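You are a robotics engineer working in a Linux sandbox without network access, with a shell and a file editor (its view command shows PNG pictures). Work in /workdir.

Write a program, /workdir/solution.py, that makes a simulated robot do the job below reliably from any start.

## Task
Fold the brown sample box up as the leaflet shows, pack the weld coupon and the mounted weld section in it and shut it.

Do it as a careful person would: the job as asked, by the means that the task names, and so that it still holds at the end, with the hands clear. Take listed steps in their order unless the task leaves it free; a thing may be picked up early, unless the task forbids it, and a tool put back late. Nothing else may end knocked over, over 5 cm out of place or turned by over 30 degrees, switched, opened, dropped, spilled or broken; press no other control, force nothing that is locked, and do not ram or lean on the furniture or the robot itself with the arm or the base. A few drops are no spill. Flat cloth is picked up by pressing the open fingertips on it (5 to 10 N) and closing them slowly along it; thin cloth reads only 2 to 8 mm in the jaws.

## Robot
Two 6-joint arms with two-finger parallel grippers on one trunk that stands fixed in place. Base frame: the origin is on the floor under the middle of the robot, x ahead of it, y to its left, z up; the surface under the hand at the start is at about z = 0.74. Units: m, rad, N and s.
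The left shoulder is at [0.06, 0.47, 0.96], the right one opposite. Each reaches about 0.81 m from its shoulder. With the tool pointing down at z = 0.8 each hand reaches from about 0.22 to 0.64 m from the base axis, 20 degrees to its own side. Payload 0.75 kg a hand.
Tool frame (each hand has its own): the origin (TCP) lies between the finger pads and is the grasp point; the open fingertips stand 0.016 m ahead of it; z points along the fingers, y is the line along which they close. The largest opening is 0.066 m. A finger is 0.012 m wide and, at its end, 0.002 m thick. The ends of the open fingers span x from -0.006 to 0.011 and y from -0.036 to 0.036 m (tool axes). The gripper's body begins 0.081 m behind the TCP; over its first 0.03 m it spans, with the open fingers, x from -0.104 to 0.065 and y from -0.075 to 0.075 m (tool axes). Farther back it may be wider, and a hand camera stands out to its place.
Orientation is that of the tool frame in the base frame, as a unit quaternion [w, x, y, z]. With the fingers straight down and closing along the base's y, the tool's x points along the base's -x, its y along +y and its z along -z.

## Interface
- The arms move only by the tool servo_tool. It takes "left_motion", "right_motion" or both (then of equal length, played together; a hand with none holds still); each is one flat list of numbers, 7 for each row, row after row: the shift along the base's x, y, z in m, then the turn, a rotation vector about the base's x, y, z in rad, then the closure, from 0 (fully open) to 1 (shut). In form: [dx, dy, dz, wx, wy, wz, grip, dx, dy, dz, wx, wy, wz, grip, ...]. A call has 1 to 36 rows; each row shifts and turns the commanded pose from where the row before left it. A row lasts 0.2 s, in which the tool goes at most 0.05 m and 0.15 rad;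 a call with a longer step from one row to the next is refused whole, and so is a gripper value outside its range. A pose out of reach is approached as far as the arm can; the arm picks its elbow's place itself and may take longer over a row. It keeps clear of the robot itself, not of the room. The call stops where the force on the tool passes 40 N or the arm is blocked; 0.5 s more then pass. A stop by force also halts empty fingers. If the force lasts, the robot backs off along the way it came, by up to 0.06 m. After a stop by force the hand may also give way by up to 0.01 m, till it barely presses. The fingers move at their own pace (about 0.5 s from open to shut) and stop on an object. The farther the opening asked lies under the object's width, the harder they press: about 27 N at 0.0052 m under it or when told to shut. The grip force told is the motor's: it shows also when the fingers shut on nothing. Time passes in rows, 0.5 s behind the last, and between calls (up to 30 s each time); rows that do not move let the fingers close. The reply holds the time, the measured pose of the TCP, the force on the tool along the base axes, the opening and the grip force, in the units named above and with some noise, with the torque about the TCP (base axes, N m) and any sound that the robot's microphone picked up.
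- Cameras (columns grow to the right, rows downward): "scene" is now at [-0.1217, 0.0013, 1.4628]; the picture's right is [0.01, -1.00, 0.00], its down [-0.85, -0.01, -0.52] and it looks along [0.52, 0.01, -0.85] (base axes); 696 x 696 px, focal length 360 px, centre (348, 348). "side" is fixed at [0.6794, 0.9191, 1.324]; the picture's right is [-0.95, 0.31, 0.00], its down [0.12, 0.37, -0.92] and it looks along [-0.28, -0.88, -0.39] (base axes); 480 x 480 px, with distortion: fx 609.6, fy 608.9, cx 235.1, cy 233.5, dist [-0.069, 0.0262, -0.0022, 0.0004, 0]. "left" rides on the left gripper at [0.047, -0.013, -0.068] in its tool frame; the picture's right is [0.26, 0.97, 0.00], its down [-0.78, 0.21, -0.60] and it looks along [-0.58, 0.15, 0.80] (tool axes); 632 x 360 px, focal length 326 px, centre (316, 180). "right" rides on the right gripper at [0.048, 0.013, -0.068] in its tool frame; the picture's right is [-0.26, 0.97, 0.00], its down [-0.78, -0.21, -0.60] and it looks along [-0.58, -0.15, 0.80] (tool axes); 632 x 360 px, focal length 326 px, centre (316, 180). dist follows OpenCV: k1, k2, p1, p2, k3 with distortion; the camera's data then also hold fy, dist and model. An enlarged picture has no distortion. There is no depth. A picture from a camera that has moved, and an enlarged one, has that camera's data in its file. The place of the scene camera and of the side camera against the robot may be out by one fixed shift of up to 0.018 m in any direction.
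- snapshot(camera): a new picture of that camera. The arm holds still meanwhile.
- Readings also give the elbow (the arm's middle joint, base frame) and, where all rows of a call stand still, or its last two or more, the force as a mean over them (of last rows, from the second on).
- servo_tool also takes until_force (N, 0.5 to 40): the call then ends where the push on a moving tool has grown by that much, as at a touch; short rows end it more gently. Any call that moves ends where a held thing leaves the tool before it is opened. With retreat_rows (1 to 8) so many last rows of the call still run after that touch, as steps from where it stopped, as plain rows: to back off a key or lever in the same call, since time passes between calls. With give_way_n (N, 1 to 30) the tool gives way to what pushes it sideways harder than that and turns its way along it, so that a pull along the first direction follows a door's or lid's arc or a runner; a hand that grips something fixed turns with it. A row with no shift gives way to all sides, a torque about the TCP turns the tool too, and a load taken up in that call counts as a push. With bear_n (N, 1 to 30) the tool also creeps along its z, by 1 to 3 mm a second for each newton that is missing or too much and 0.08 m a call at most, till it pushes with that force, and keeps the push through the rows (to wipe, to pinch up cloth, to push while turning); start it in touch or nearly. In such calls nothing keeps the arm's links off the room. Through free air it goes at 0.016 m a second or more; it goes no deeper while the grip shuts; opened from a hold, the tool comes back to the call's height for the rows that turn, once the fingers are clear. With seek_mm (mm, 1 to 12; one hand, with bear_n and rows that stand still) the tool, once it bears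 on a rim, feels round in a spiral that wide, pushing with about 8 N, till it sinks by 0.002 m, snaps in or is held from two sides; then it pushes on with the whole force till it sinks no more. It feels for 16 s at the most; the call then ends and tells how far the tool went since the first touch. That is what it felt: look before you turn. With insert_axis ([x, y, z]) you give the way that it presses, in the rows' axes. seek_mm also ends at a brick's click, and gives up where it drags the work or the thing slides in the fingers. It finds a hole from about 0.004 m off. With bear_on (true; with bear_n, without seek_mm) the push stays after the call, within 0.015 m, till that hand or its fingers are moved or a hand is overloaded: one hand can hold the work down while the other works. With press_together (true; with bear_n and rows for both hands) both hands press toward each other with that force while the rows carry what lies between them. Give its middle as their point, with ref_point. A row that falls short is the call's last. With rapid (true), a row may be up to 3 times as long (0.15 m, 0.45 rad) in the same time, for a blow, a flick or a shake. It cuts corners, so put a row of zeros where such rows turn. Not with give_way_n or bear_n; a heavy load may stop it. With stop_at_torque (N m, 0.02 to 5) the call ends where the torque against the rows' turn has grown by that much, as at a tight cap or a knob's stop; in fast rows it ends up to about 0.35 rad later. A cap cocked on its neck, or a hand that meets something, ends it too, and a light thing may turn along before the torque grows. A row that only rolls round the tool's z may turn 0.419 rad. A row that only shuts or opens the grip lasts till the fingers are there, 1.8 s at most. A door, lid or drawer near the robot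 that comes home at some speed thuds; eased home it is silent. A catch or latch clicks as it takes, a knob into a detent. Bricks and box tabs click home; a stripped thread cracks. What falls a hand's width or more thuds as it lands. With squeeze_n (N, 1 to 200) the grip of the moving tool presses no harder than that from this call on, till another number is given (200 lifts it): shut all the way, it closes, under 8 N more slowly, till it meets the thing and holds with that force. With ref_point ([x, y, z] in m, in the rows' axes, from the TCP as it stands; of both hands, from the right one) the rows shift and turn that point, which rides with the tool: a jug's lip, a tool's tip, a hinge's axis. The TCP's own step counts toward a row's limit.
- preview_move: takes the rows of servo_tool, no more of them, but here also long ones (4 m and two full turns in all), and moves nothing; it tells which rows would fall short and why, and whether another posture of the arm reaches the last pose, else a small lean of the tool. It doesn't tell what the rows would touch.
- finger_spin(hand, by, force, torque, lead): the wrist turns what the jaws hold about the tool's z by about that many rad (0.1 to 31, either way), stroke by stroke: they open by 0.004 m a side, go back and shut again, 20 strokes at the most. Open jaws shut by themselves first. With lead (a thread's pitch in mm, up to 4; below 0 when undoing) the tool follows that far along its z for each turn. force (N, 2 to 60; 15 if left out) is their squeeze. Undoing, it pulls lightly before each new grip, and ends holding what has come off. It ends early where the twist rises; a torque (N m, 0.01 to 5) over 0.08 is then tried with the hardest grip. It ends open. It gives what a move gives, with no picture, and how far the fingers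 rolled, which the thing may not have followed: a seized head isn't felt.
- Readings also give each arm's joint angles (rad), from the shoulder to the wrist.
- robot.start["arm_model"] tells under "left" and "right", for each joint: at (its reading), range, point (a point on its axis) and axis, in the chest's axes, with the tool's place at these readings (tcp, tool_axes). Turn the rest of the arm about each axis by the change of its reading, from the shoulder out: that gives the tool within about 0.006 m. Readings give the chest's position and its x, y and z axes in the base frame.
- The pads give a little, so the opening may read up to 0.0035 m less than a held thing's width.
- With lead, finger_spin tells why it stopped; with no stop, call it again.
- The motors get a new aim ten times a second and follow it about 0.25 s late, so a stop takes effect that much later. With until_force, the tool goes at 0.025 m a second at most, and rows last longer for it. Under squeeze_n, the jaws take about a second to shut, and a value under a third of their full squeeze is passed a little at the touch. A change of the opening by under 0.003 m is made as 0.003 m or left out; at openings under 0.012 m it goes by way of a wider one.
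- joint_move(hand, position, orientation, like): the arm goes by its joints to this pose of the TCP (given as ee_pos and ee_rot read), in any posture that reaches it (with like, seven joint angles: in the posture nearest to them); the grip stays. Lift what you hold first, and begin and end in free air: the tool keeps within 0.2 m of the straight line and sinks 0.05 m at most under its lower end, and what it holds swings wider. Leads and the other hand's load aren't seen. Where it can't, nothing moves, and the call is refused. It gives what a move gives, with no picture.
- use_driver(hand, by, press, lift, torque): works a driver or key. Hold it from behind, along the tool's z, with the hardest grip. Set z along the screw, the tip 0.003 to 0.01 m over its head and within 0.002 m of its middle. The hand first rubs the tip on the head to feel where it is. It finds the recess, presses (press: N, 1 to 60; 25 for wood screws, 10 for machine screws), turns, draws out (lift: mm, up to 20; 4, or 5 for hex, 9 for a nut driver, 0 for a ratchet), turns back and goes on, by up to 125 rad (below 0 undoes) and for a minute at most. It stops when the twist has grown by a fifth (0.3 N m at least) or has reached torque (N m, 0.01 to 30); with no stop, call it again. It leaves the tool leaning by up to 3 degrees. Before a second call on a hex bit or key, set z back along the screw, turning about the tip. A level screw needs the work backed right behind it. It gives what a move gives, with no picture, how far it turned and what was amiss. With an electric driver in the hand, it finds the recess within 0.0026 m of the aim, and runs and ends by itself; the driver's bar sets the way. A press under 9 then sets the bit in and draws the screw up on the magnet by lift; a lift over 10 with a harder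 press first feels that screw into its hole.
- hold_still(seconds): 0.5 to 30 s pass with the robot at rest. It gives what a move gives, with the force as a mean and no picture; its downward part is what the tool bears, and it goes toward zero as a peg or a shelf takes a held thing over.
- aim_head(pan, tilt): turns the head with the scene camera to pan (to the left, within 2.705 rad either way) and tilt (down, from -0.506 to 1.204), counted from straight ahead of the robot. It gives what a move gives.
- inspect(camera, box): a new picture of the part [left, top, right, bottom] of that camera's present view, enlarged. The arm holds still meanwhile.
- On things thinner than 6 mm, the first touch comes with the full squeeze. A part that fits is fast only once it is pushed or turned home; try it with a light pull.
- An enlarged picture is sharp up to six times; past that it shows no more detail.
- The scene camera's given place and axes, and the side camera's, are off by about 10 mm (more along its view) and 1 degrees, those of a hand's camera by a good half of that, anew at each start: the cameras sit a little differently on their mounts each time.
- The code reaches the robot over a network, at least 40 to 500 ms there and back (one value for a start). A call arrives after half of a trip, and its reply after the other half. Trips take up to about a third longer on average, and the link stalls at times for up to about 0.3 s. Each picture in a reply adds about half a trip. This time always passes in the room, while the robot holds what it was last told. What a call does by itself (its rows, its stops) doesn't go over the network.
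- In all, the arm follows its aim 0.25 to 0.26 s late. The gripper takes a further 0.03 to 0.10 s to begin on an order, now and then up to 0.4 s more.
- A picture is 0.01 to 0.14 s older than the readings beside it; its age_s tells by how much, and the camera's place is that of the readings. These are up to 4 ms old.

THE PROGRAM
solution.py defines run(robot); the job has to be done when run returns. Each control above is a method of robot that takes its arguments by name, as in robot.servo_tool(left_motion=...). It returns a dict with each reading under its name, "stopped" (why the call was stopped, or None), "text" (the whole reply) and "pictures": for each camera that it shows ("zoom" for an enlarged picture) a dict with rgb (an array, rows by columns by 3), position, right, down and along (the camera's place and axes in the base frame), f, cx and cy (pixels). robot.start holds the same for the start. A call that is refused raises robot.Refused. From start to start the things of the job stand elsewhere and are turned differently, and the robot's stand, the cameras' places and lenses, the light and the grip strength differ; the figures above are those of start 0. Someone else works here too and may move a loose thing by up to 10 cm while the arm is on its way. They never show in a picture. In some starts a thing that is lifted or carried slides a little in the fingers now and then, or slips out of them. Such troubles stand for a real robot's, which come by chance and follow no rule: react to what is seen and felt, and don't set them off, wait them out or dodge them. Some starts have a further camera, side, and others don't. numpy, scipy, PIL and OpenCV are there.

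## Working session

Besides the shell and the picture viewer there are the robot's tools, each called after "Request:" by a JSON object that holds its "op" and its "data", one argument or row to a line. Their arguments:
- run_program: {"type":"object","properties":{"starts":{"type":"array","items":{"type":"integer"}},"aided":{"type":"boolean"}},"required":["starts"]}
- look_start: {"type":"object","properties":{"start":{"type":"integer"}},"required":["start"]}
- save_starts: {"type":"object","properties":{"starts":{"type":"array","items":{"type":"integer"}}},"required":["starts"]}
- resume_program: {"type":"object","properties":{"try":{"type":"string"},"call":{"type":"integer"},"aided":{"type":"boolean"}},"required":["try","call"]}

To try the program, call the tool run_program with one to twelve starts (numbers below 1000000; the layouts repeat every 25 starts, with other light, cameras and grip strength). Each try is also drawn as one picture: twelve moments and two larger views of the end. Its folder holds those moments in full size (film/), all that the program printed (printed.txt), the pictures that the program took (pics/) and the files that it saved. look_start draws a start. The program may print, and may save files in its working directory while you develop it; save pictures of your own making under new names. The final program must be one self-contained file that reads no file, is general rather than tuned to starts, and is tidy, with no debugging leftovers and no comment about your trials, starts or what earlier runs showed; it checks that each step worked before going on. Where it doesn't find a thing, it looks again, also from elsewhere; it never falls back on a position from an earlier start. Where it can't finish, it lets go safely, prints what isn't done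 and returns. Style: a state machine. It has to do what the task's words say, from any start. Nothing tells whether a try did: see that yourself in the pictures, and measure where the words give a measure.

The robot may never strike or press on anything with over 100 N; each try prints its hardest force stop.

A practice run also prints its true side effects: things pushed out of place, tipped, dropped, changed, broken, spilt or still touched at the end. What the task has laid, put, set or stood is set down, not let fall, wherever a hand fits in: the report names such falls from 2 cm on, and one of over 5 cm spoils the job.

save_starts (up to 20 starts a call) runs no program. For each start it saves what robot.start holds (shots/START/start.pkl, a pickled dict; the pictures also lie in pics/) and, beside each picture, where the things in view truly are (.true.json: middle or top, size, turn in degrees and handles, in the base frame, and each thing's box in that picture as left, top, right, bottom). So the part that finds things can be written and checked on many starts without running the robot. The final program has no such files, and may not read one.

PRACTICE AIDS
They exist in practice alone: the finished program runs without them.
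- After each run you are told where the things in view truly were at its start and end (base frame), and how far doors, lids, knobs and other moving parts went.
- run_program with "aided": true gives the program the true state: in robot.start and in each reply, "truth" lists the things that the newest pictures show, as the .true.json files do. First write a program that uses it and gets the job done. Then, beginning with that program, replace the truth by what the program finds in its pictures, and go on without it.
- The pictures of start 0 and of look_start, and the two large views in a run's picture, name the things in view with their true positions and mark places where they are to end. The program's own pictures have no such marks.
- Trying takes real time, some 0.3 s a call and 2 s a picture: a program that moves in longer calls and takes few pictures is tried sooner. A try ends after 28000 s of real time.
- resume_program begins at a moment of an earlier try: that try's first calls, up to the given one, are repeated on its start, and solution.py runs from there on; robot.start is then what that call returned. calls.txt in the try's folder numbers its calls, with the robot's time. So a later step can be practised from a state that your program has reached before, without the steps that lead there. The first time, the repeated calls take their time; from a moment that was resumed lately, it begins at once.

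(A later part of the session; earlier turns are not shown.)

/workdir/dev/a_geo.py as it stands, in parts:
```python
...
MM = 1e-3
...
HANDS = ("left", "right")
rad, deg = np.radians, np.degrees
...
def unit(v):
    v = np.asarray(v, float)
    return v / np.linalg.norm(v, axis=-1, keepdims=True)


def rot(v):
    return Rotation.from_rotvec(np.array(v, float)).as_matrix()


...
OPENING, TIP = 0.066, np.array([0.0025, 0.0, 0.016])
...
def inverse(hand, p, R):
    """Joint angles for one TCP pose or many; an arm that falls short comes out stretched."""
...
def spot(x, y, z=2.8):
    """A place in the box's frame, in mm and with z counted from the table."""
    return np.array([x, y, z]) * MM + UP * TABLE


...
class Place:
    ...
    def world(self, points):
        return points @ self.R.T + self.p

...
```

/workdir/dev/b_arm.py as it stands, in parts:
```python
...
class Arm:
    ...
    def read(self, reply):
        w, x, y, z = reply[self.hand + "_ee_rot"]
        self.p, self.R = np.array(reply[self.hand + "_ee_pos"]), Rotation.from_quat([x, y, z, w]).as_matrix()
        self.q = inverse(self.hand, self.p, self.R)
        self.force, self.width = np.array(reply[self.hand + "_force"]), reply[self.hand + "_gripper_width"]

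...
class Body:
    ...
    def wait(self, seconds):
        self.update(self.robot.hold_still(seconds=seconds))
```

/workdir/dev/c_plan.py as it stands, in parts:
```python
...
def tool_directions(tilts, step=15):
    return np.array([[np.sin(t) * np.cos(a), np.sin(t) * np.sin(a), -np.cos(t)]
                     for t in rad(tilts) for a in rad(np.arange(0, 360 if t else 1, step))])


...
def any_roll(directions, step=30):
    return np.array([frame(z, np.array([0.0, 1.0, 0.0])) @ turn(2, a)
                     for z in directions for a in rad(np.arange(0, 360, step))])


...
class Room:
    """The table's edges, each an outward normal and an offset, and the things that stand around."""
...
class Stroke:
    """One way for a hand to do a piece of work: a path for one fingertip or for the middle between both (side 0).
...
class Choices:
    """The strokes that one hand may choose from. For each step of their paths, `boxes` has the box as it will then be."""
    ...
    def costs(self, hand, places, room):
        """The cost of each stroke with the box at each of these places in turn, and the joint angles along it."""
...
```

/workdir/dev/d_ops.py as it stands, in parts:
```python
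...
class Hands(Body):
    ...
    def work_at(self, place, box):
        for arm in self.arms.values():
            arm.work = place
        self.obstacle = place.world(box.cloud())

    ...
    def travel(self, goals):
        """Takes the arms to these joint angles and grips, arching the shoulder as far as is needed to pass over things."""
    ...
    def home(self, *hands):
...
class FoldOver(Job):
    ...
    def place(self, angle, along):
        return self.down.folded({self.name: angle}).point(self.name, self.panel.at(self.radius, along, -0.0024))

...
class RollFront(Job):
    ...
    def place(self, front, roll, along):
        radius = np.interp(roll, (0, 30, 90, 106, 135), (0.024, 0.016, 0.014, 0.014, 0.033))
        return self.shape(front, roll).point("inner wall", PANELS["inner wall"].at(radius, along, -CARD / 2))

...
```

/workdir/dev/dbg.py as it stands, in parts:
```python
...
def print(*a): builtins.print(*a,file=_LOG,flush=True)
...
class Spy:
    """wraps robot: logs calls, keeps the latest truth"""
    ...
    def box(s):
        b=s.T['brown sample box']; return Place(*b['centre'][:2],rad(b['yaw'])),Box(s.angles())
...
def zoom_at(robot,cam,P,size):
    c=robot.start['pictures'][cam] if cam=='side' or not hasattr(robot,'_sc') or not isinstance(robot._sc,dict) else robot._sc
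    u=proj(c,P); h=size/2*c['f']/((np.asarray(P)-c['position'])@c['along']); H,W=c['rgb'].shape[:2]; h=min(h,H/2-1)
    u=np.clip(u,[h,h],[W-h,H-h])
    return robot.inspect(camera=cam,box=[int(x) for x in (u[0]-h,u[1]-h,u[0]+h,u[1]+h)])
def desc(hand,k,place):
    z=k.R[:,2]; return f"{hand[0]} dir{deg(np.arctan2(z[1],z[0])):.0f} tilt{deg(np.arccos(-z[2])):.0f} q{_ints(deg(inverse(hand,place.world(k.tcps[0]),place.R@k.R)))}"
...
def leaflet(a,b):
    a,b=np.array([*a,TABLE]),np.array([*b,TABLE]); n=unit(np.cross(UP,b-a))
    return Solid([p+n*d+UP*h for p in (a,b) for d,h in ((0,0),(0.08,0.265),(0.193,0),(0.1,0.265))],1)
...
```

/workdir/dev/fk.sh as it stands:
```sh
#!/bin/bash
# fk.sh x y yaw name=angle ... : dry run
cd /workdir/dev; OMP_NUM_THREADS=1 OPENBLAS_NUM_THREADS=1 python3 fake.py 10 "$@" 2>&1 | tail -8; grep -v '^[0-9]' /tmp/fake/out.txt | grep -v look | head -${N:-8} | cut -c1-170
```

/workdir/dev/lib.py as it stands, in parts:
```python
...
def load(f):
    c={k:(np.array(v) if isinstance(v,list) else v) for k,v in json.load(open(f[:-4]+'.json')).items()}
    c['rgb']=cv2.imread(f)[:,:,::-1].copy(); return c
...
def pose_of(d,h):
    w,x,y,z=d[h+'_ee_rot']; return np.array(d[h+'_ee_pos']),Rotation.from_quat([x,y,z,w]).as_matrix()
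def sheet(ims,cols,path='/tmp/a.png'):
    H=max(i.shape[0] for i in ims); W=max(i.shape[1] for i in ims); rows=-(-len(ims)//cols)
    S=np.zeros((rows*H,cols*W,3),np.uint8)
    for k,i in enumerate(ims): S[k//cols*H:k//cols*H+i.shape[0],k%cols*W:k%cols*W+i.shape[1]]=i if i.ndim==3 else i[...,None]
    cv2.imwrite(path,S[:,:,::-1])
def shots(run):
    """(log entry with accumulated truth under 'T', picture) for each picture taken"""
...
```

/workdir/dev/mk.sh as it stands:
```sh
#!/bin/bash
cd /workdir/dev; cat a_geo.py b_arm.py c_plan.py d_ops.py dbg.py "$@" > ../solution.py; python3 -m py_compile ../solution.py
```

View /tmp/b.png

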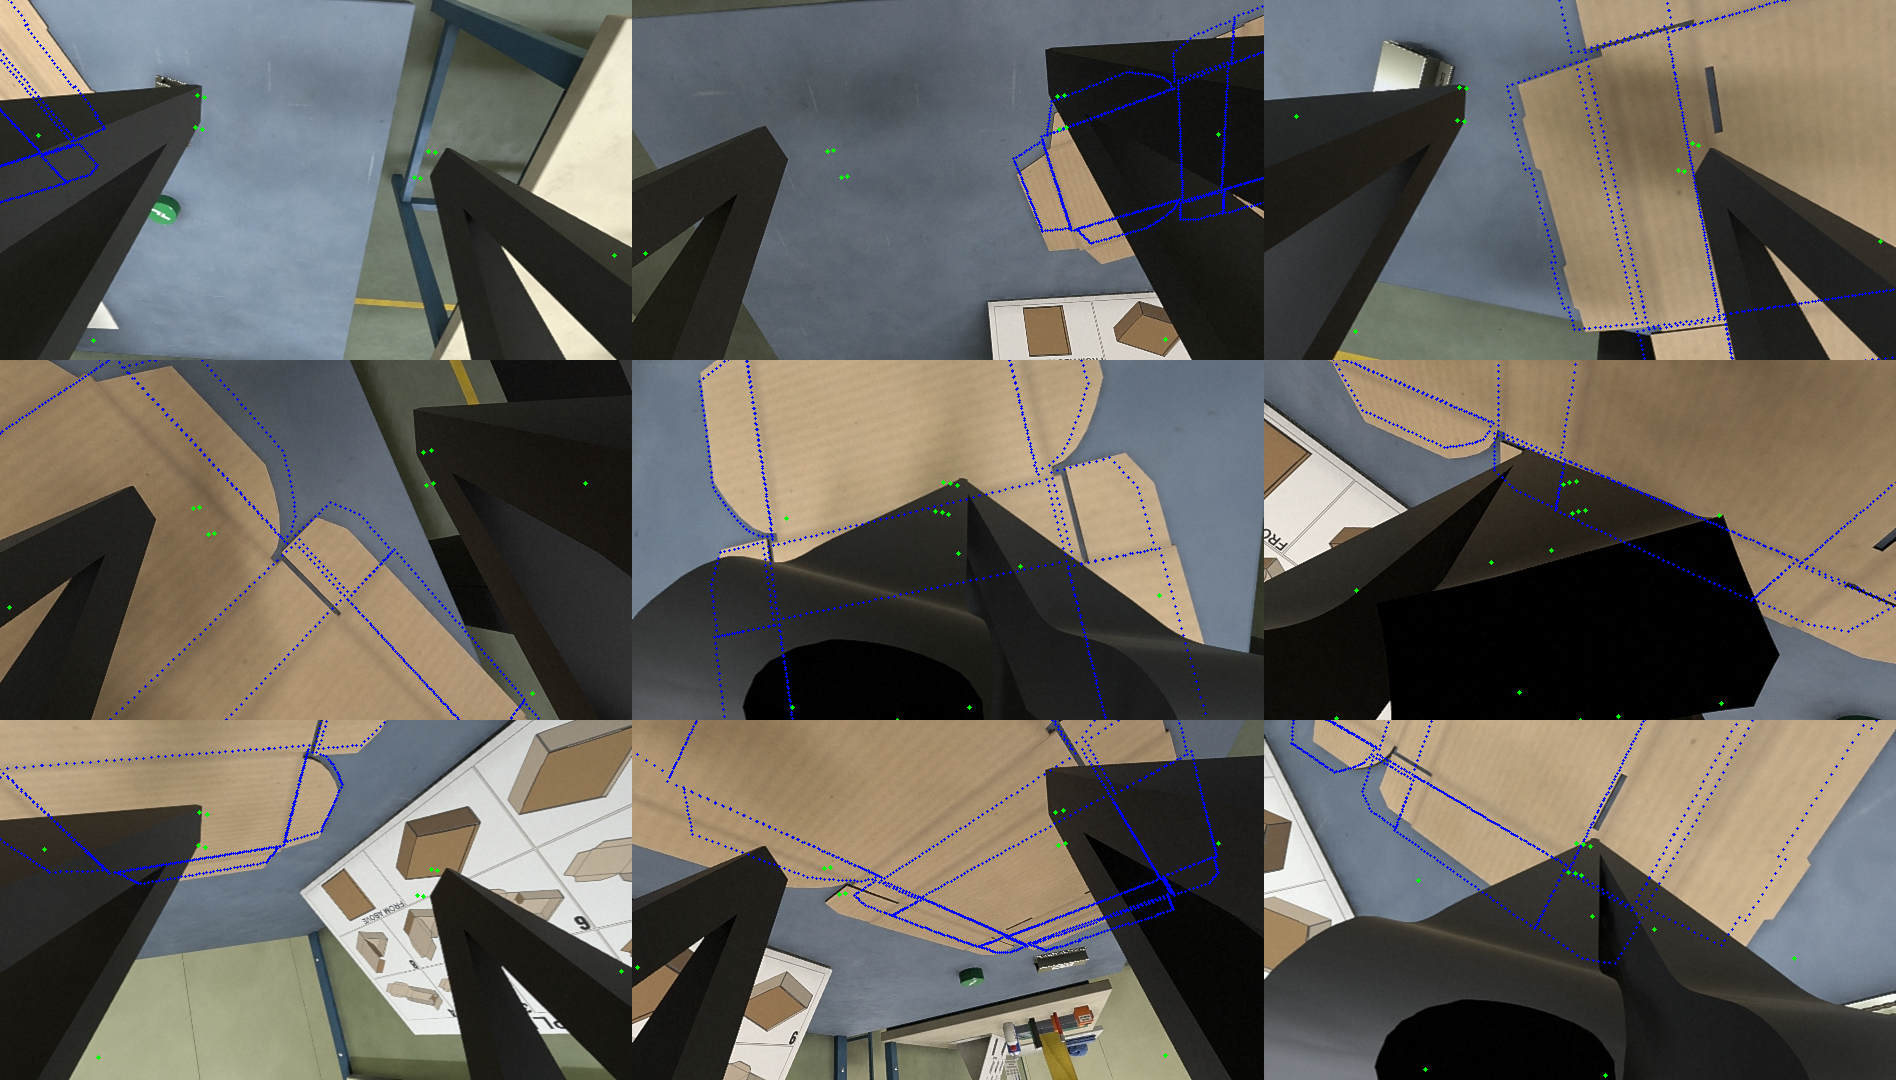

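```bash
cd /workdir/dev; cat > p2.py <<'E'

def run(robot):
    b=Hands(Spy(robot)); r=b.robot; b.home()
    r._sc=r.snapshot(camera='scene')['pictures']['scene']; place,box=r.box()
    zoom_at(r,'scene',np.array([0.48,0,0.74]),1.1); zoom_at(r,'scene',place.world(spot(0,70)),0.62)
    b.room=Room([(-1,0,0.2)],[leaflet((0.62,0.5),(0.62,-0.5))]); b.work_at(place,box)
    rng=np.random.default_rng(int(abs(place.yaw)*1000))
    for h in HANDS:
        s=1 if h=='left' else -1; cam=np.array([0.047,-0.013*s,-0.068]); along=unit([-0.58+0.15,0.15*s,0.8+0.1])
        K=[]
        for R in any_roll(tool_directions((0,15,30,45),30)):
            v=R@along
            if v[2]>-0.65: continue
            for _ in range(3):
                t=spot(rng.uniform(-60,60),rng.uniform(-100,230)); height=rng.uniform(0.07,0.16)
                tcp=t-v*(height+(R@cam)[2])/-v[2]-R@cam
                K.append(Stroke(R,0,0.0,[tcp+R@TIP]))
        C=Choices(K,[box],()); c=C.costs(h,[place],b.room)[0]; ok=np.flatnonzero(c<1.5)
        pick=list(rng.choice(ok,16,replace=False)); pick+=pick[:4][::-1]
        for i in pick:
            k=K[i]; print('pose',r.n,desc(h,k,place))
            b.travel({h:(inverse(h,place.world(k.tcps[0]),place.R@k.R),0.0)}); b.wait(0.5); r.tag='cal'; r.snapshot(camera=h); r.tag=''
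        b.home(h)
E
./mk.sh p2.py; ./fk.sh
```

```text
pose 5 l dir180 tilt45 q[-67 45 80 57 51 76]
pose 9 l dir150 tilt45 q[-70 46 78 57 32 135]
pose 12 l dir150 tilt45 q[-72 39 73 46 41 87]
pose 15 l dir90 tilt30 q[-54 58 44 -21 54 -14]
pose 18 l dir120 tilt30 q[-44 45 72 -14 35 -151]
pose 22 l dir150 tilt15 q[-64 47 57 9 64 -37]
pose 25 l dir150 tilt30 q[-60 47 63 20 46 -128]
pose 28 l dir90 tilt15 q[-47 37 67 -11 65 46]
```

Request:
{"op": "run_program", "data": {
  "starts": [2,10,13,24],
  "aided": true
}}

```text
start 2: the program ran to its end; ended at 238 s after 130 calls; force stops 0; side effects: none; picture: runs/047_start2/film.png
truly, at the start (base frame, m): brown sample box middle [0.444, -0.081, 0.741], turned -162.0 degrees; weld coupon middle [0.51, 0.349, 0.749], turned -161.0 degrees; brown sample box inside top [0.445, -0.083, 0.743], turned -162.0 degrees; mounted weld section middle [0.578, 0.233, 0.749], turned -120.0 degrees; brown sample box right side middle [0.334, -0.117, 0.741], turned to 0.0 degrees (shut 90.0, open 0.0); brown sample box right front ear middle [0.301, -0.014, 0.741], turned to -0.0 degrees (shut 90.0, open 0.0); brown sample box right back ear middle [0.367, -0.217, 0.741], turned to 0.0 degrees (shut 90.0, open 0.0); brown sample box front wall middle [0.412, 0.02, 0.741], turned to -0.0 degrees (shut 90.0, open 0.0); brown sample box back wall middle [0.477, -0.182, 0.741], turned to -0.0 degrees (shut 90.0, open 0.0); brown sample box wall top middle [0.403, 0.046, 0.741], turned to -0.0 degrees (shut 90.0, open 0.0); brown sample box inner wall middle [0.395, 0.071, 0.741], turned to 0.0 degrees (shut 90.0, open 0.0); brown sample box right lid wing middle [0.409, -0.313, 0.741], turned to 0.0 degrees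 (shut 90.0, open 0.0); brown sample box left side middle [0.554, -0.045, 0.741], turned to 0.0 degrees (shut 90.0, open 0.0); brown sample box lid middle [0.508, -0.277, 0.741], turned to 0.0 degrees (shut 90.0, open 0.0); brown sample box left front ear middle [0.521, 0.057, 0.741], turned to -0.0 degrees (shut 90.0, open 0.0); brown sample box left back ear middle [0.587, -0.145, 0.741], turned to 0.0 degrees (shut 90.0, open 0.0)
truly, at the end (base frame, m): brown sample box middle [0.444, -0.081, 0.741], turned -162.0 degrees; weld coupon middle [0.51, 0.349, 0.749], turned -161.0 degrees; brown sample box inside top [0.445, -0.083, 0.743], turned -162.0 degrees; mounted weld section middle [0.578, 0.233, 0.749], turned -120.0 degrees; brown sample box right lid wing middle [0.409, -0.313, 0.741], turned to 0.0 degrees (shut 90.0, open 0.0); brown sample box right back ear middle [0.367, -0.217, 0.741], turned to 0.0 degrees (shut 90.0, open 0.0); brown sample box lid flap middle [0.538, -0.369, 0.741], turned to 0.0 degrees (shut 90.0, open 0.0); brown sample box lid middle [0.508, -0.277, 0.741], turned to 0.0 degrees (shut 90.0, open 0.0); brown sample box right side middle [0.334, -0.117, 0.741], turned to 0.0 degrees (shut 90.0, open 0.0); brown sample box back wall middle [0.477, -0.182, 0.741], turned to -0.0 degrees (shut 90.0, open 0.0)
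truly, parts that move: brown sample box right side turns from 90 (shut) to 0 (open) degrees: 0 at the start, 0 to 0 on the way, 0 at the end; brown sample box right front ear turns from 90 (shut) to 0 (open) degrees: -0 at the start, -0 to -0 on the way, -0 at the end; brown sample box right back ear turns from 90 (shut) to 0 (open) degrees: 0 at the start, 0 to 0 on the way, 0 at the end; brown sample box front wall turns from 90 (shut) to 0 (open) degrees: -0 at the start, -0 to -0 on the way, -0 at the end; brown sample box back wall turns from 90 (shut) to 0 (open) degrees: -0 at the start, -0 to -0 on the way, -0 at the end; brown sample box wall top turns from 90 (shut) to 0 (open) degrees: -0 at the start, -0 to -0 on the way, -0 at the end; brown sample box inner wall turns from 90 (shut) to 0 (open) degrees: 0 at the start, 0 to 0 on the way, 0 at the end; brown sample box right lid wing turns from 90 (shut) to 0 (open) degrees: 0 at the start, 0 to 0 on the way, 0 at the end

start 10: the program ran to its end; ended at 305 s after 135 calls; force stops 0; side effects: none; picture: runs/047_start10/film.png
truly, at the start (base frame, m): brown sample box middle [0.433, -0.084, 0.741], turned 180.0 degrees; weld coupon middle [0.434, 0.28, 0.749], turned 43.0 degrees; brown sample box inside top [0.433, -0.085, 0.743], turned 180.0 degrees; mounted weld section middle [0.581, 0.296, 0.749], turned -99.0 degrees; brown sample box right side middle [0.317, -0.084, 0.741], turned to 0.0 degrees (shut 90.0, open 0.0); brown sample box right back ear middle [0.318, -0.189, 0.741], turned to 0.0 degrees (shut 90.0, open 0.0); brown sample box right front ear middle [0.318, 0.024, 0.741], turned to -0.0 degrees (shut 90.0, open 0.0); brown sample box back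 wall middle [0.433, -0.19, 0.741], turned to -0.0 degrees (shut 90.0, open 0.0); brown sample box front wall middle [0.433, 0.022, 0.741], turned to -0.0 degrees (shut 90.0, open 0.0); brown sample box wall top middle [0.433, 0.049, 0.741], turned to -0.0 degrees (shut 90.0, open 0.0); brown sample box inner wall middle [0.433, 0.076, 0.741], turned to 0.0 degrees (shut 90.0, open 0.0); brown sample box right lid wing middle [0.328, -0.293, 0.741], turned to 0.0 degrees (shut 90.0, open 0.0); brown sample box left side middle [0.549, -0.084, 0.741], turned to 0.0 degrees (shut 90.0, open 0.0); brown sample box lid middle [0.433, -0.29, 0.741], turned to 0.0 degrees (shut 90.0, open 0.0); brown sample box left back ear middle [0.549, -0.189, 0.741], turned to 0.0 degrees (shut 90.0, open 0.0); brown sample box left front ear middle [0.549, 0.024, 0.741], turned to -0.0 degrees (shut 90.0, open 0.0)
truly, at the end (base frame, m): brown sample box middle [0.433, -0.084, 0.741], turned 180.0 degrees; weld coupon middle [0.434, 0.28, 0.749], turned 43.0 degrees; brown sample box inside top [0.433, -0.085, 0.743], turned 180.0 degrees; mounted weld section middle [0.581, 0.296, 0.749], turned -99.0 degrees; brown sample box right lid wing middle [0.328, -0.293, 0.741], turned to 0.0 degrees (shut 90.0, open 0.0); brown sample box lid flap middle [0.433, -0.386, 0.741], turned to 0.0 degrees (shut 90.0, open 0.0); brown sample box lid middle [0.433, -0.29, 0.741], turned to 0.0 degrees (shut 90.0, open 0.0); brown sample box right back ear middle [0.318, -0.189, 0.741], turned to 0.0 degrees (shut 90.0, open 0.0); brown sample box back wall middle [0.433, -0.19, 0.741], turned to -0.0 degrees (shut 90.0, open 0.0); brown sample box left lid wing middle [0.539, -0.293, 0.741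], turned to 0.0 degrees (shut 90.0, open 0.0); brown sample box right side middle [0.317, -0.084, 0.741], turned to 0.0 degrees (shut 90.0, open 0.0)
truly, parts that move: brown sample box right side turns from 90 (shut) to 0 (open) degrees: 0 at the start, 0 to 0 on the way, 0 at the end; brown sample box right back ear turns from 90 (shut) to 0 (open) degrees: 0 at the start, 0 to 0 on the way, 0 at the end; brown sample box right front ear turns from 90 (shut) to 0 (open) degrees: -0 at the start, -0 to -0 on the way, -0 at the end; brown sample box back wall turns from 90 (shut) to 0 (open) degrees: -0 at the start, -0 to -0 on the way, -0 at the end; brown sample box front wall turns from 90 (shut) to 0 (open) degrees: -0 at the start, -0 to -0 on the way, -0 at the end; brown sample box wall top turns from 90 (shut) to 0 (open) degrees: -0 at the start, -0 to -0 on the way, -0 at the end; brown sample box inner wall turns from 90 (shut) to 0 (open) degrees: 0 at the start, 0 to 0 on the way, 0 at the end; brown sample box right lid wing turns from 90 (shut) to 0 (open) degrees: 0 at the start, 0 to 0 on the way, 0 at the end

start 13: the program ran to its end; ended at 351 s after 141 calls; force stops 0; side effects: none; picture: runs/047_start13/film.png
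truly, at the start (base frame, m): brown sample box middle [0.404, -0.005, 0.741], turned -152.0 degrees; weld coupon middle [0.522, 0.282, 0.749], turned -127.0 degrees; brown sample box inside top [0.405, -0.007, 0.743], turned -152.0 degrees; mounted weld section middle [0.389, 0.309, 0.749], turned 140.0 degrees; brown sample box right side middle [0.303, -0.06, 0.741], turned to 0.0 degrees (shut 90.0, open 0.0); brown sample box right front ear middle [0.252, 0.034, 0.741], turned to -0.0 degrees (shut 90.0, open 0.0); brown sample box front wall middle [0.354, 0.088, 0.741], turned to -0.0 degrees (shut 90.0, open 0.0); brown sample box right back ear middle [0.353, -0.153, 0.741], turned to 0.0 degrees (shut 90.0, open 0.0); brown sample box wall top middle [0.341, 0.112, 0.741], turned to -0.0 degrees (shut 90.0, open 0.0); brown sample box inner wall middle [0.329, 0.136, 0.741], turned to 0.0 degrees (shut 90.0, open 0.0); brown sample box left front ear middle [0.455, 0.144, 0.741], turned to -0.0 degrees (shut 90.0, open 0.0); brown sample box back wall middle [0.455, -0.099, 0.741], turned to -0.0 degrees (shut 90.0, open 0.0); brown sample box left side middle [0.506, 0.049, 0.741], turned to 0.0 degrees (shut 90.0, open 0.0); brown sample box right lid wing middle [0.411, -0.24, 0.741], turned to 0.0 degrees (shut 90.0, open 0.0); brown sample box lid middle [0.502, -0.187, 0.741], turned to 0.0 degrees (shut 90.0, open 0.0); brown sample box left back ear middle [0.556, -0.043, 0.741], turned to 0.0 degrees (shut 90.0, open 0.0)
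truly, at the end (base frame, m): brown sample box middle [0.404, -0.005, 0.741], turned -152.0 degrees; weld coupon middle [0.522, 0.282, 0.749], turned -127.0 degrees; brown sample box inside top [0.405, -0.007, 0.743], turned -152.0 degrees; mounted weld section middle [0.389, 0.309, 0.749], turned 140.0 degrees; brown sample box right lid wing middle [0.411, -0.24, 0.741], turned to 0.0 degrees (shut 90.0, open 0.0); brown sample box right back ear middle [0.353, -0.153, 0.741], turned to 0.0 degrees (shut 90.0, open 0.0); brown sample box inner wall middle [0.329, 0.136, 0.741], turned to 0.0 degrees (shut 90.0, open 0.0); brown sample box lid flap middle [0.548, -0.272, 0.741], turned to 0.0 degrees (shut 90.0, open 0.0); brown sample box wall top middle [0.341, 0.112, 0.741], turned to -0.0 degrees (shut 90.0, open 0.0); brown sample box lid middle [0.502, -0.187, 0.741], turned to 0.0 degrees (shut 90.0, open 0.0); brown sample box left front ear middle [0.455, 0.144, 0.741], turned to -0.0 degrees (shut 90.0, open 0.0); brown sample box front wall middle [0.354, 0.088, 0.741], turned to -0.0 degrees (shut 90.0, open 0.0)
truly, parts that move: brown sample box right side turns from 90 (shut) to 0 (open) degrees: 0 at the start, 0 to 0 on the way, 0 at the end; brown sample box right front ear turns from 90 (shut) to 0 (open) degrees: -0 at the start, -0 to -0 on the way, -0 at the end; brown sample box front wall turns from 90 (shut) to 0 (open) degrees: -0 at the start, -0 to -0 on the way, -0 at the end; brown sample box right back ear turns from 90 (shut) to 0 (open) degrees: 0 at the start, 0 to 0 on the way, 0 at the end; brown sample box wall top turns from 90 (shut) to 0 (open) degrees: -0 at the start, -0 to -0 on the way, -0 at the end; brown sample box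 inner wall turns from 90 (shut) to 0 (open) degrees: 0 at the start, 0 to 0 on the way, 0 at the end; brown sample box left front ear turns from 90 (shut) to 0 (open) degrees: -0 at the start, -0 to -0 on the way, -0 at the end; brown sample box back wall turns from 90 (shut) to 0 (open) degrees: -0 at the start, -0 to -0 on the way, -0 at the end

start 24: the program ran to its end; ended at 336 s after 140 calls; force stops 0; side effects: none; picture: runs/047_start24/film.png
truly, at the start (base frame, m): brown sample box middle [0.464, -0.066, 0.741], turned 174.0 degrees; weld coupon middle [0.471, 0.224, 0.749], turned -7.0 degrees; brown sample box inside top [0.464, -0.068, 0.743], turned 174.0 degrees; mounted weld section middle [0.361, 0.294, 0.749], turned 101.0 degrees; brown sample box right back ear middle [0.339, -0.16, 0.741], turned to 0.0 degrees (shut 90.0, open 0.0); brown sample box right side middle [0.349, -0.055, 0.741], turned to 0.0 degrees (shut 90.0, open 0.0); brown sample box back wall middle [0.454, -0.172, 0.741], turned to -0.0 degrees (shut 90.0, open 0.0); brown sample box right lid wing middle [0.339, -0.264, 0.741], turned to 0.0 degrees (shut 90.0, open 0.0); brown sample box right front ear middle [0.36, 0.052, 0.741], turned to -0.0 degrees (shut 90.0, open 0.0); brown sample box lid middle [0.444, -0.272, 0.741], turned to 0.0 degrees (shut 90.0, open 0.0); brown sample box front wall middle [0.475, 0.039, 0.741], turned to -0.0 degrees (shut 90.0, open 0.0); brown sample box inner wall middle [0.48, 0.093, 0.741], turned to 0.0 degrees (shut 90.0, open 0.0); brown sample box wall top middle [0.478, 0.066, 0.741], turned to -0.0 degrees (shut 90.0, open 0.0); brown sample box left back ear middle [0.569, -0.183, 0.741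], turned to 0.0 degrees (shut 90.0, open 0.0); brown sample box left side middle [0.58, -0.078, 0.741], turned to 0.0 degrees (shut 90.0, open 0.0); brown sample box lid flap middle [0.434, -0.367, 0.741], turned to 0.0 degrees (shut 90.0, open 0.0)
truly, at the end (base frame, m): brown sample box middle [0.464, -0.066, 0.741], turned 174.0 degrees; weld coupon middle [0.471, 0.224, 0.749], turned -7.0 degrees; brown sample box inside top [0.464, -0.068, 0.743], turned 174.0 degrees; mounted weld section middle [0.361, 0.294, 0.749], turned 101.0 degrees; brown sample box right lid wing middle [0.339, -0.264, 0.741], turned to 0.0 degrees (shut 90.0, open 0.0); brown sample box lid flap middle [0.434, -0.367, 0.741], turned to 0.0 degrees (shut 90.0, open 0.0); brown sample box lid middle [0.444, -0.272, 0.741], turned to 0.0 degrees (shut 90.0, open 0.0); brown sample box right back ear middle [0.339, -0.16, 0.741], turned to 0.0 degrees (shut 90.0, open 0.0); brown sample box back wall middle [0.454, -0.172, 0.741], turned to -0.0 degrees (shut 90.0, open 0.0); brown sample box left lid wing middle [0.549, -0.285, 0.741], turned to 0.0 degrees (shut 90.0, open 0.0)
truly, parts that move: brown sample box right back ear turns from 90 (shut) to 0 (open) degrees: 0 at the start, 0 to 0 on the way, 0 at the end; brown sample box right side turns from 90 (shut) to 0 (open) degrees: 0 at the start, 0 to 0 on the way, 0 at the end; brown sample box back wall turns from 90 (shut) to 0 (open) degrees: -0 at the start, -0 to -0 on the way, -0 at the end; brown sample box right lid wing turns from 90 (shut) to 0 (open) degrees: 0 at the start, 0 to 0 on the way, 0 at the end; brown sample box right front ear turns from 90 (shut) to 0 (open) degrees: -0 at the start, -0 to -0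 on the way, -0 at the end; brown sample box lid turns from 90 (shut) to 0 (open) degrees: 0 at the start, 0 to 0 on the way, 0 at the end; brown sample box front wall turns from 90 (shut) to 0 (open) degrees: -0 at the start, -0 to -0 on the way, -0 at the end; brown sample box inner wall turns from 90 (shut) to 0 (open) degrees: 0 at the start, 0 to 0 on the way, 0 at the end
```

```bash
cd /workdir/dev; cat > /tmp/fm.py <<'E'
exec(open('/workdir/dev/lib.py').read())
ims=[]
for run in sorted(glob.glob('/workdir/runs/047_*'))[:3]:
    for h in HANDS:
        P=[load(f)['rgb'] for d,f in shots(run) if h in f]
        ims.append((255*(np.median(P,0)/255)**0.5).astype(np.uint8))
sheet(ims,2,'/tmp/b.png')
E
python3 /tmp/fm.py
```

```text
(no output)
```

View /tmp/b.png

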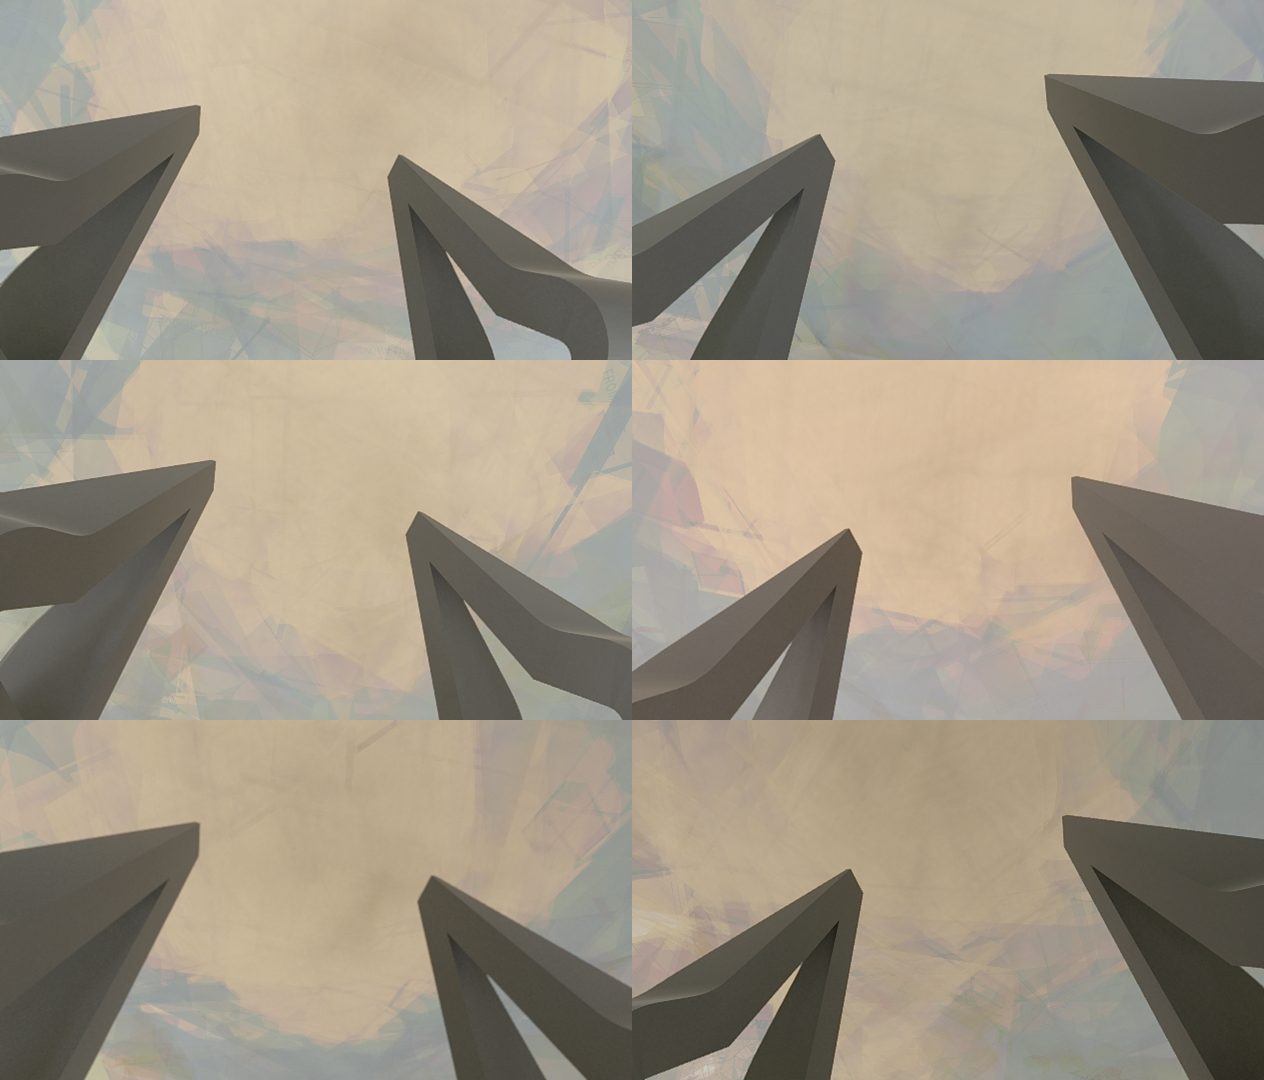

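```bash
cd /workdir/dev; cat > fing.py <<'E'
exec(open('/workdir/dev/lib.py').read())
from scipy.optimize import least_squares
def mount_of(c,d,h):
    p,R=pose_of(d,h); return R.T@np.c_[c['right'],c['down'],c['along']], R.T@(c['position']-p)
def contour(P):
    g=np.percentile(np.array(P).astype(np.float32).mean(-1),70,axis=0).astype(np.float32)
    g=cv2.resize(g,None,fx=2,fy=2,interpolation=cv2.INTER_LINEAR)
    t,_=cv2.threshold(g.astype(np.uint8),0,255,cv2.THRESH_OTSU)
    lo=cv2.erode(g,np.ones((15,15))); hi=cv2.dilate(g,np.ones((15,15)))
    m=np.where((hi-lo>35)&(lo<t)&(hi>lo*1.6),g<(lo+hi)/2,g<min(t,75)).astype(np.uint8)
    cs=sorted(cv2.findContours(m,cv2.RETR_EXTERNAL,cv2.CHAIN_APPROX_NONE)[0],key=cv2.contourArea)[-2:]
    out=[]
    for s,cn in zip((-1,1),sorted(cs,key=lambda c:c[:,0,0].mean())):
        u=(cn[:,0]+0.5)/2; tip=u[np.argmax(u@[-s,-1])]
        u=u[(np.linalg.norm(u-tip,axis=1)<150)&(u[:,0]>3)&(u[:,0]<628)&(u[:,1]<356)]; out.append(u[::4])
    return out
def shape(v,s):
    hw,t,hb,yi,yo,half,xb=v
    return np.array([(2.5+k*w+x,s*(half+y),z) for k in(-1,1) for z,w,ys,x in((16,hw,(0,t),0),(-34,hb,(yi,yo),xb)) for y in ys])*MM
def resid(v,m,D):
    (R,p),c,U=D; R=R@rot(m[3:]); p=p+m[:3]; out=[]
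    for s,u in zip((-1,1),U):
        X=(shape(v,s)-p)@R; w=X[:,:2]/X[:,2:]*c['f']+[c['cx'],c['cy']]; E=ConvexHull(w).equations
        out.append((u@E[:,:2].T+E[:,2]).max(1)+0.25)
    return np.concatenate(out)
if __name__=='__main__':
    DS=[];names=[]
    for run in sorted(glob.glob('/workdir/runs/04[67]_*')):
        for h in HANDS:
            S=[(d,load(f)) for d,f in shots(run) if h in f and d[h+'_gripper_width']>0.064]
            DS.append((mount_of(S[-1][1],S[-1][0],h),S[0][1],contour([c['rgb'] for d,c in S]))); names.append((run[-11:],h))
    v0=np.array([5,2,21,4,23,33,0.])
    M=[least_squares(lambda m:np.r_[resid(v0,m,D),m/np.r_[[0.005]*3,[0.01]*3]*3],np.zeros(6),loss='soft_l1',x_scale=0.01).x for D in DS]
    def f(x): return np.concatenate([np.r_[resid(x[:7],m,D),m/np.r_[[0.006]*3,[0.012]*3]*1] for m,D in zip(x[7:].reshape(-1,6),DS)]+[[(x[5]-33)*20]])
    r=least_squares(f,np.r_[v0,np.ravel(M)],loss='soft_l1',x_scale=np.r_[[1]*7,[0.003]*6*len(DS)],max_nfev=25)
    v=r.x[:7]; M=r.x[7:].reshape(-1,6); print(v)
    for n,m,D in zip(names,M,DS): print(n,m[:3]*1000,deg(m[3:]),'rms %.2f'%np.median(abs(resid(v,m,D))),'f',D[1]['f'],D[0][1]*1000)
    print(M.mean(0)[:3]*1000,deg(M.mean(0)[3:]),M.std(0)[:3]*1000,deg(M.std(0)[3:]))
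    pickle.dump((v,dict(zip(names,M))),open('/tmp/mounts.pkl','wb'))
E
time python3 fing.py
```

```text
[ 0.     4.415 18.956 11.694 22.64  31.58  -2.345]
('/046_start1', 'left') [ 14.072  -2.093 -14.906] [-6.144  0.76  -0.368] rms 1.36 f 326.1 [ 48.004 -12.127 -68.665]
('/046_start1', 'right') [ 11.315   1.114 -17.173] [-5.974 -0.958  0.818] rms 1.21 f 326.1 [ 48.396  11.64  -68.106]
('046_start16', 'left') [ 20.393  -6.64  -19.166] [-5.084  0.502 -0.422] rms 1.58 f 326.1 [ 47.691 -11.534 -67.535]
('046_start16', 'right') [ 8.493  3.964 -8.648] [-5.82  -0.576  0.004] rms 1.38 f 326.1 [ 46.558  12.635 -68.449]
('046_start21', 'left') [ 19.999  -7.811 -23.188] [-4.854  0.412 -0.712] rms 1.51 f 326.1 [ 48.207 -12.593 -66.94 ]
('046_start21', 'right') [ 19.082   1.617 -11.548] [-5.014  0.176 -0.064] rms 1.18 f 326.1 [ 47.048  12.452 -68.616]
('/046_start8', 'left') [ 5.682 -3.181 -7.798] [-5.487  0.155 -0.533] rms 1.43 f 326.1 [ 47.593 -13.41  -67.467]
('/046_start8', 'right') [-7.697  8.086  2.253] [-6.31  -0.256  0.577] rms 1.01 f 326.1 [ 46.725  13.669 -67.512]
('047_start10', 'left') [ 21.315  -4.274 -24.623] [-5.45   2.092 -0.722] rms 1.50 f 326.1 [ 47.444 -12.211 -66.137]
('047_start10', 'right') [  5.925   8.462 -17.753] [-5.627 -0.744  0.762] rms 1.94 f 326.1 [ 48.163  12.087 -68.336]
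('047_start13', 'left') [ 19.319  -6.745 -22.395] [-5.378  0.489 -0.809] rms 1.41 f 326.1 [ 46.435 -11.607 -67.977]
('047_start13', 'right') [ 16.501   1.864 -12.07 ] [-5.255 -0.759  0.387] rms 1.28 f 326.1 [ 49.016  12.88  -67.147]
('/047_start2', 'left') [ 10.447  -4.52  -11.285] [-5.227  0.609  0.519] rms 1.52 f 326.1 [ 48.606 -12.35  -67.809]
('/047_start2', 'right') [ 15.531   3.531 -19.802] [-5.254 -0.792  0.607] rms 1.38 f 326.1 [ 47.753  11.648 -67.986]
('047_start24', 'left') [  4.754  -6.231 -11.654] [-5.943  0.118  0.38 ] rms 1.54 f 326.1 [ 46.718 -12.204 -67.765]
('047_start24', 'right') [ 12.093   4.803 -22.533] [-5.422  0.059  0.387] rms 1.41 f 326.1 [ 48.19   11.985 -68.782]
[ 12.327  -0.503 -15.143] [-5.515  0.081  0.051] [7.47  5.209 6.887] [0.407 0.751 0.554]
real	0m10.615s
user	0m9.030s
sys	0m0.421s
```

```bash
cd /workdir/dev; cat > /tmp/fv.py <<'E'
exec(open('/workdir/dev/fing.py').read().split("if __name__")[0])
v,M=pickle.load(open('/tmp/mounts.pkl','rb')); ims=[]
for run in sorted(glob.glob('/workdir/runs/047_*'))[:2]:
    for h in HANDS:
        S=[(d,load(f)) for d,f in shots(run) if h in f and d[h+'_gripper_width']>0.064]
        im=(255*(np.median([c['rgb'] for d,c in S],0)/255)**0.5).astype(np.uint8); c=S[0][1]
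        R,p=mount_of(S[-1][1],S[-1][0],h); m=M[(run[-11:],h)]; R=R@rot(m[3:]); p=p+m[:3]
        for s,u in zip((-1,1),contour([c['rgb'] for d,c in S])):
            X=(shape(v,s)-p)@R; w=X[:,:2]/X[:,2:]*c['f']+[c['cx'],c['cy']]
            cv2.polylines(im,[np.int32(w[ConvexHull(w).vertices])],True,(0,0,255),1)
            for a in u: im[int(a[1]),int(a[0])]=(255,0,0)
        ims.append(im)
sheet(ims,2,'/tmp/b.png')
E
python3 /tmp/fv.py
```

```text
(no output)
```

View /tmp/b.png

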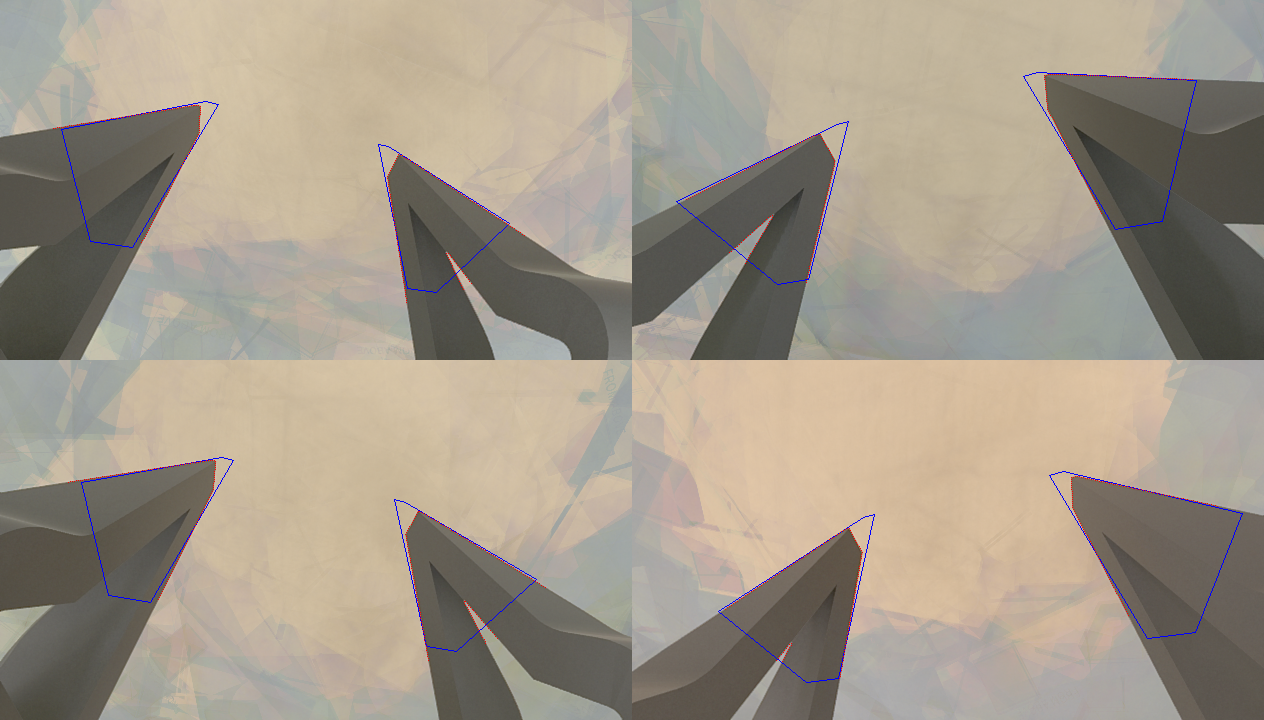

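```bash
cd /workdir/dev; python3 - <<'E'
s=open('fing.py').read()
s=s.replace("u=u[(np.linalg.norm(u-tip,axis=1)<150)&(u[:,0]>3)&(u[:,0]<628)&(u[:,1]<356)]; out.append(u[::4])",
"u=u[np.linalg.norm(u-tip,axis=1)<150]; E=ConvexHull(u).equations; u=u[((u@E[:,:2].T+E[:,2]).max(1)>-1.5)&(np.linalg.norm(u-tip,axis=1)<115)]; out.append(u[::3])")
open('fing.py','w').write(s)
E
time python3 fing.py
```

```text
[ 5.037  1.533 18.966  4.895 24.318 32.995 -0.707]
('/046_start1', 'left') [7.485 1.521 2.985] [-4.261 -0.414 -0.628] rms 0.13 f 326.1 [ 48.004 -12.127 -68.665]
('/046_start1', 'right') [ 4.352 -2.263  1.002] [-3.752  0.094  1.064] rms 0.14 f 326.1 [ 48.396  11.64  -68.106]
('046_start16', 'left') [13.766 -3.198 -1.973] [-3.464 -0.404 -0.694] rms 0.15 f 326.1 [ 47.691 -11.534 -67.535]
('046_start16', 'right') [2.653 0.84  8.167] [-3.741  0.269  0.294] rms 0.14 f 326.1 [ 46.558  12.635 -68.449]
('046_start21', 'left') [12.994 -4.887 -6.201] [-3.062 -0.051 -0.893] rms 0.14 f 326.1 [ 48.207 -12.593 -66.94 ]
('046_start21', 'right') [12.51  -1.484  5.372] [-3.284  1.137  0.036] rms 0.15 f 326.1 [ 47.048  12.452 -68.616]
('/046_start8', 'left') [ 0.086 -0.4    8.475] [-3.378 -0.453 -0.726] rms 0.16 f 326.1 [ 47.593 -13.41  -67.467]
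('/046_start8', 'right') [-11.098   5.285  15.496] [-3.994  0.419  0.851] rms 0.15 f 326.1 [ 46.725  13.669 -67.512]
('047_start10', 'left') [14.935  0.663 -8.622] [-3.472  0.48  -0.759] rms 0.13 f 326.1 [ 47.444 -12.211 -66.137]
('047_start10', 'right') [-0.762  5.184  0.954] [-3.438 -0.275  0.914] rms 0.15 f 326.1 [ 48.163  12.087 -68.336]
('047_start13', 'left') [12.434 -3.758 -4.92 ] [-3.586 -0.08  -1.032] rms 0.13 f 326.1 [ 46.435 -11.607 -67.977]
('047_start13', 'right') [10.05  -0.57   4.902] [-3.687 -0.15   0.608] rms 0.09 f 326.1 [ 49.016  12.88  -67.147]
('/047_start2', 'left') [ 4.144 -1.508  6.34 ] [-3.381 -0.169  0.24 ] rms 0.14 f 326.1 [ 48.606 -12.35  -67.809]
('/047_start2', 'right') [ 8.729  0.346 -2.055] [-3.331  0.005  0.833] rms 0.13 f 326.1 [ 47.753  11.648 -67.986]
('047_start24', 'left') [-1.147 -3.108  5.724] [-3.731 -0.477  0.177] rms 0.14 f 326.1 [ 46.718 -12.204 -67.765]
('047_start24', 'right') [ 5.098  1.315 -4.387] [-3.263  0.85   0.587] rms 0.13 f 326.1 [ 48.19   11.985 -68.782]
[ 6.014 -0.376  1.954] [-3.552  0.049  0.054] [6.806 2.804 6.218] [0.291 0.459 0.71 ]
real	0m12.061s
user	0m11.376s
sys	0m0.385s
```

```bash
cd /workdir/dev; python3 - <<'E'
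s=open('fing.py').read()
s=s.replace("hw,t,hb,yi,yo,half,xb=v\n    return np.array([(2.5+k*w+x,s*(half+y),z) for k in(-1,1) for z,w,ys,x in((16,hw,(0,t),0),(-34,hb,(yi,yo),xb)) for y in ys])*MM",
"hw,t,hb,yi,yo,half,xb,sl=v\n    return np.array([(2.5+k*w+x,s*(half+y),z+k*sl) for k in(-1,1) for z,w,ys,x in((16,hw,(0,t),0),(-34,hb,(yi,yo),xb)) for y in ys])*MM")
s=s.replace("23,33,0.]","23,33,0.,0.]").replace("x[:7]","x[:8]").replace("x[7:]","x[8:]").replace("[1]*7","[1]*8")
open('fing.py','w').write(s)
E
python3 fing.py | cut -c1-90
```

```text
[ 5.009  1.581 18.574  4.164 21.684 32.995 -2.84  -0.036]
('/046_start1', 'left') [ 2.343  2.347 -0.329] [-0.634 -0.092 -0.107] rms 0.13 f 326.1 [ 4
('/046_start1', 'right') [-0.74  -2.945 -2.004] [-0.254 -0.295  0.562] rms 0.13 f 326.1 [ 
('046_start16', 'left') [ 8.263 -2.039 -5.859] [ 0.303 -0.185 -0.169] rms 0.14 f 326.1 [ 4
('046_start16', 'right') [-1.908 -0.069  5.259] [-0.236  0.056 -0.167] rms 0.13 f 326.1 [ 
('046_start21', 'left') [  7.373  -3.603 -10.074] [ 0.659  0.106 -0.378] rms 0.13 f 326.1 
('046_start21', 'right') [ 7.343 -2.388  1.653] [ 0.484  0.834 -0.5  ] rms 0.14 f 326.1 [ 
('/046_start8', 'left') [-4.36   0.416  5.689] [ 0.094 -0.18  -0.299] rms 0.15 f 326.1 [ 4
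('/046_start8', 'right') [-14.679   4.39   13.411] [-0.818  0.321  0.538] rms 0.14 f 326.1
('047_start10', 'left') [  9.066   1.535 -12.395] [ 0.221  0.853 -0.205] rms 0.12 f 326.1 
('047_start10', 'right') [-5.536  4.209 -1.789] [-0.069 -0.464  0.506] rms 0.14 f 326.1 [ 
('047_start13', 'left') [ 6.879 -2.643 -8.522] [ 0.062  0.142 -0.533] rms 0.12 f 326.1 [ 4
('047_start13', 'right') [ 4.974 -1.582  1.164] [ 0.093 -0.397  0.033] rms 0.09 f 326.1 [ 
('/047_start2', 'left') [-0.607 -0.545  3.129] [0.217 0.03  0.735] rms 0.13 f 326.1 [ 48.6
('/047_start2', 'right') [ 3.379 -0.527 -5.387] [ 0.248 -0.313  0.328] rms 0.13 f 326.1 [ 
('047_start24', 'left') [-5.616 -2.21   3.1  ] [-0.362 -0.291  0.582] rms 0.14 f 326.1 [ 4
('047_start24', 'right') [-0.242  0.485 -7.407] [0.186 0.546 0.153] rms 0.13 f 326.1 [ 48.
[ 0.996 -0.323 -1.273] [0.012 0.042 0.067] [6.29  2.372 6.57 ] [0.379 0.399 0.409]
```

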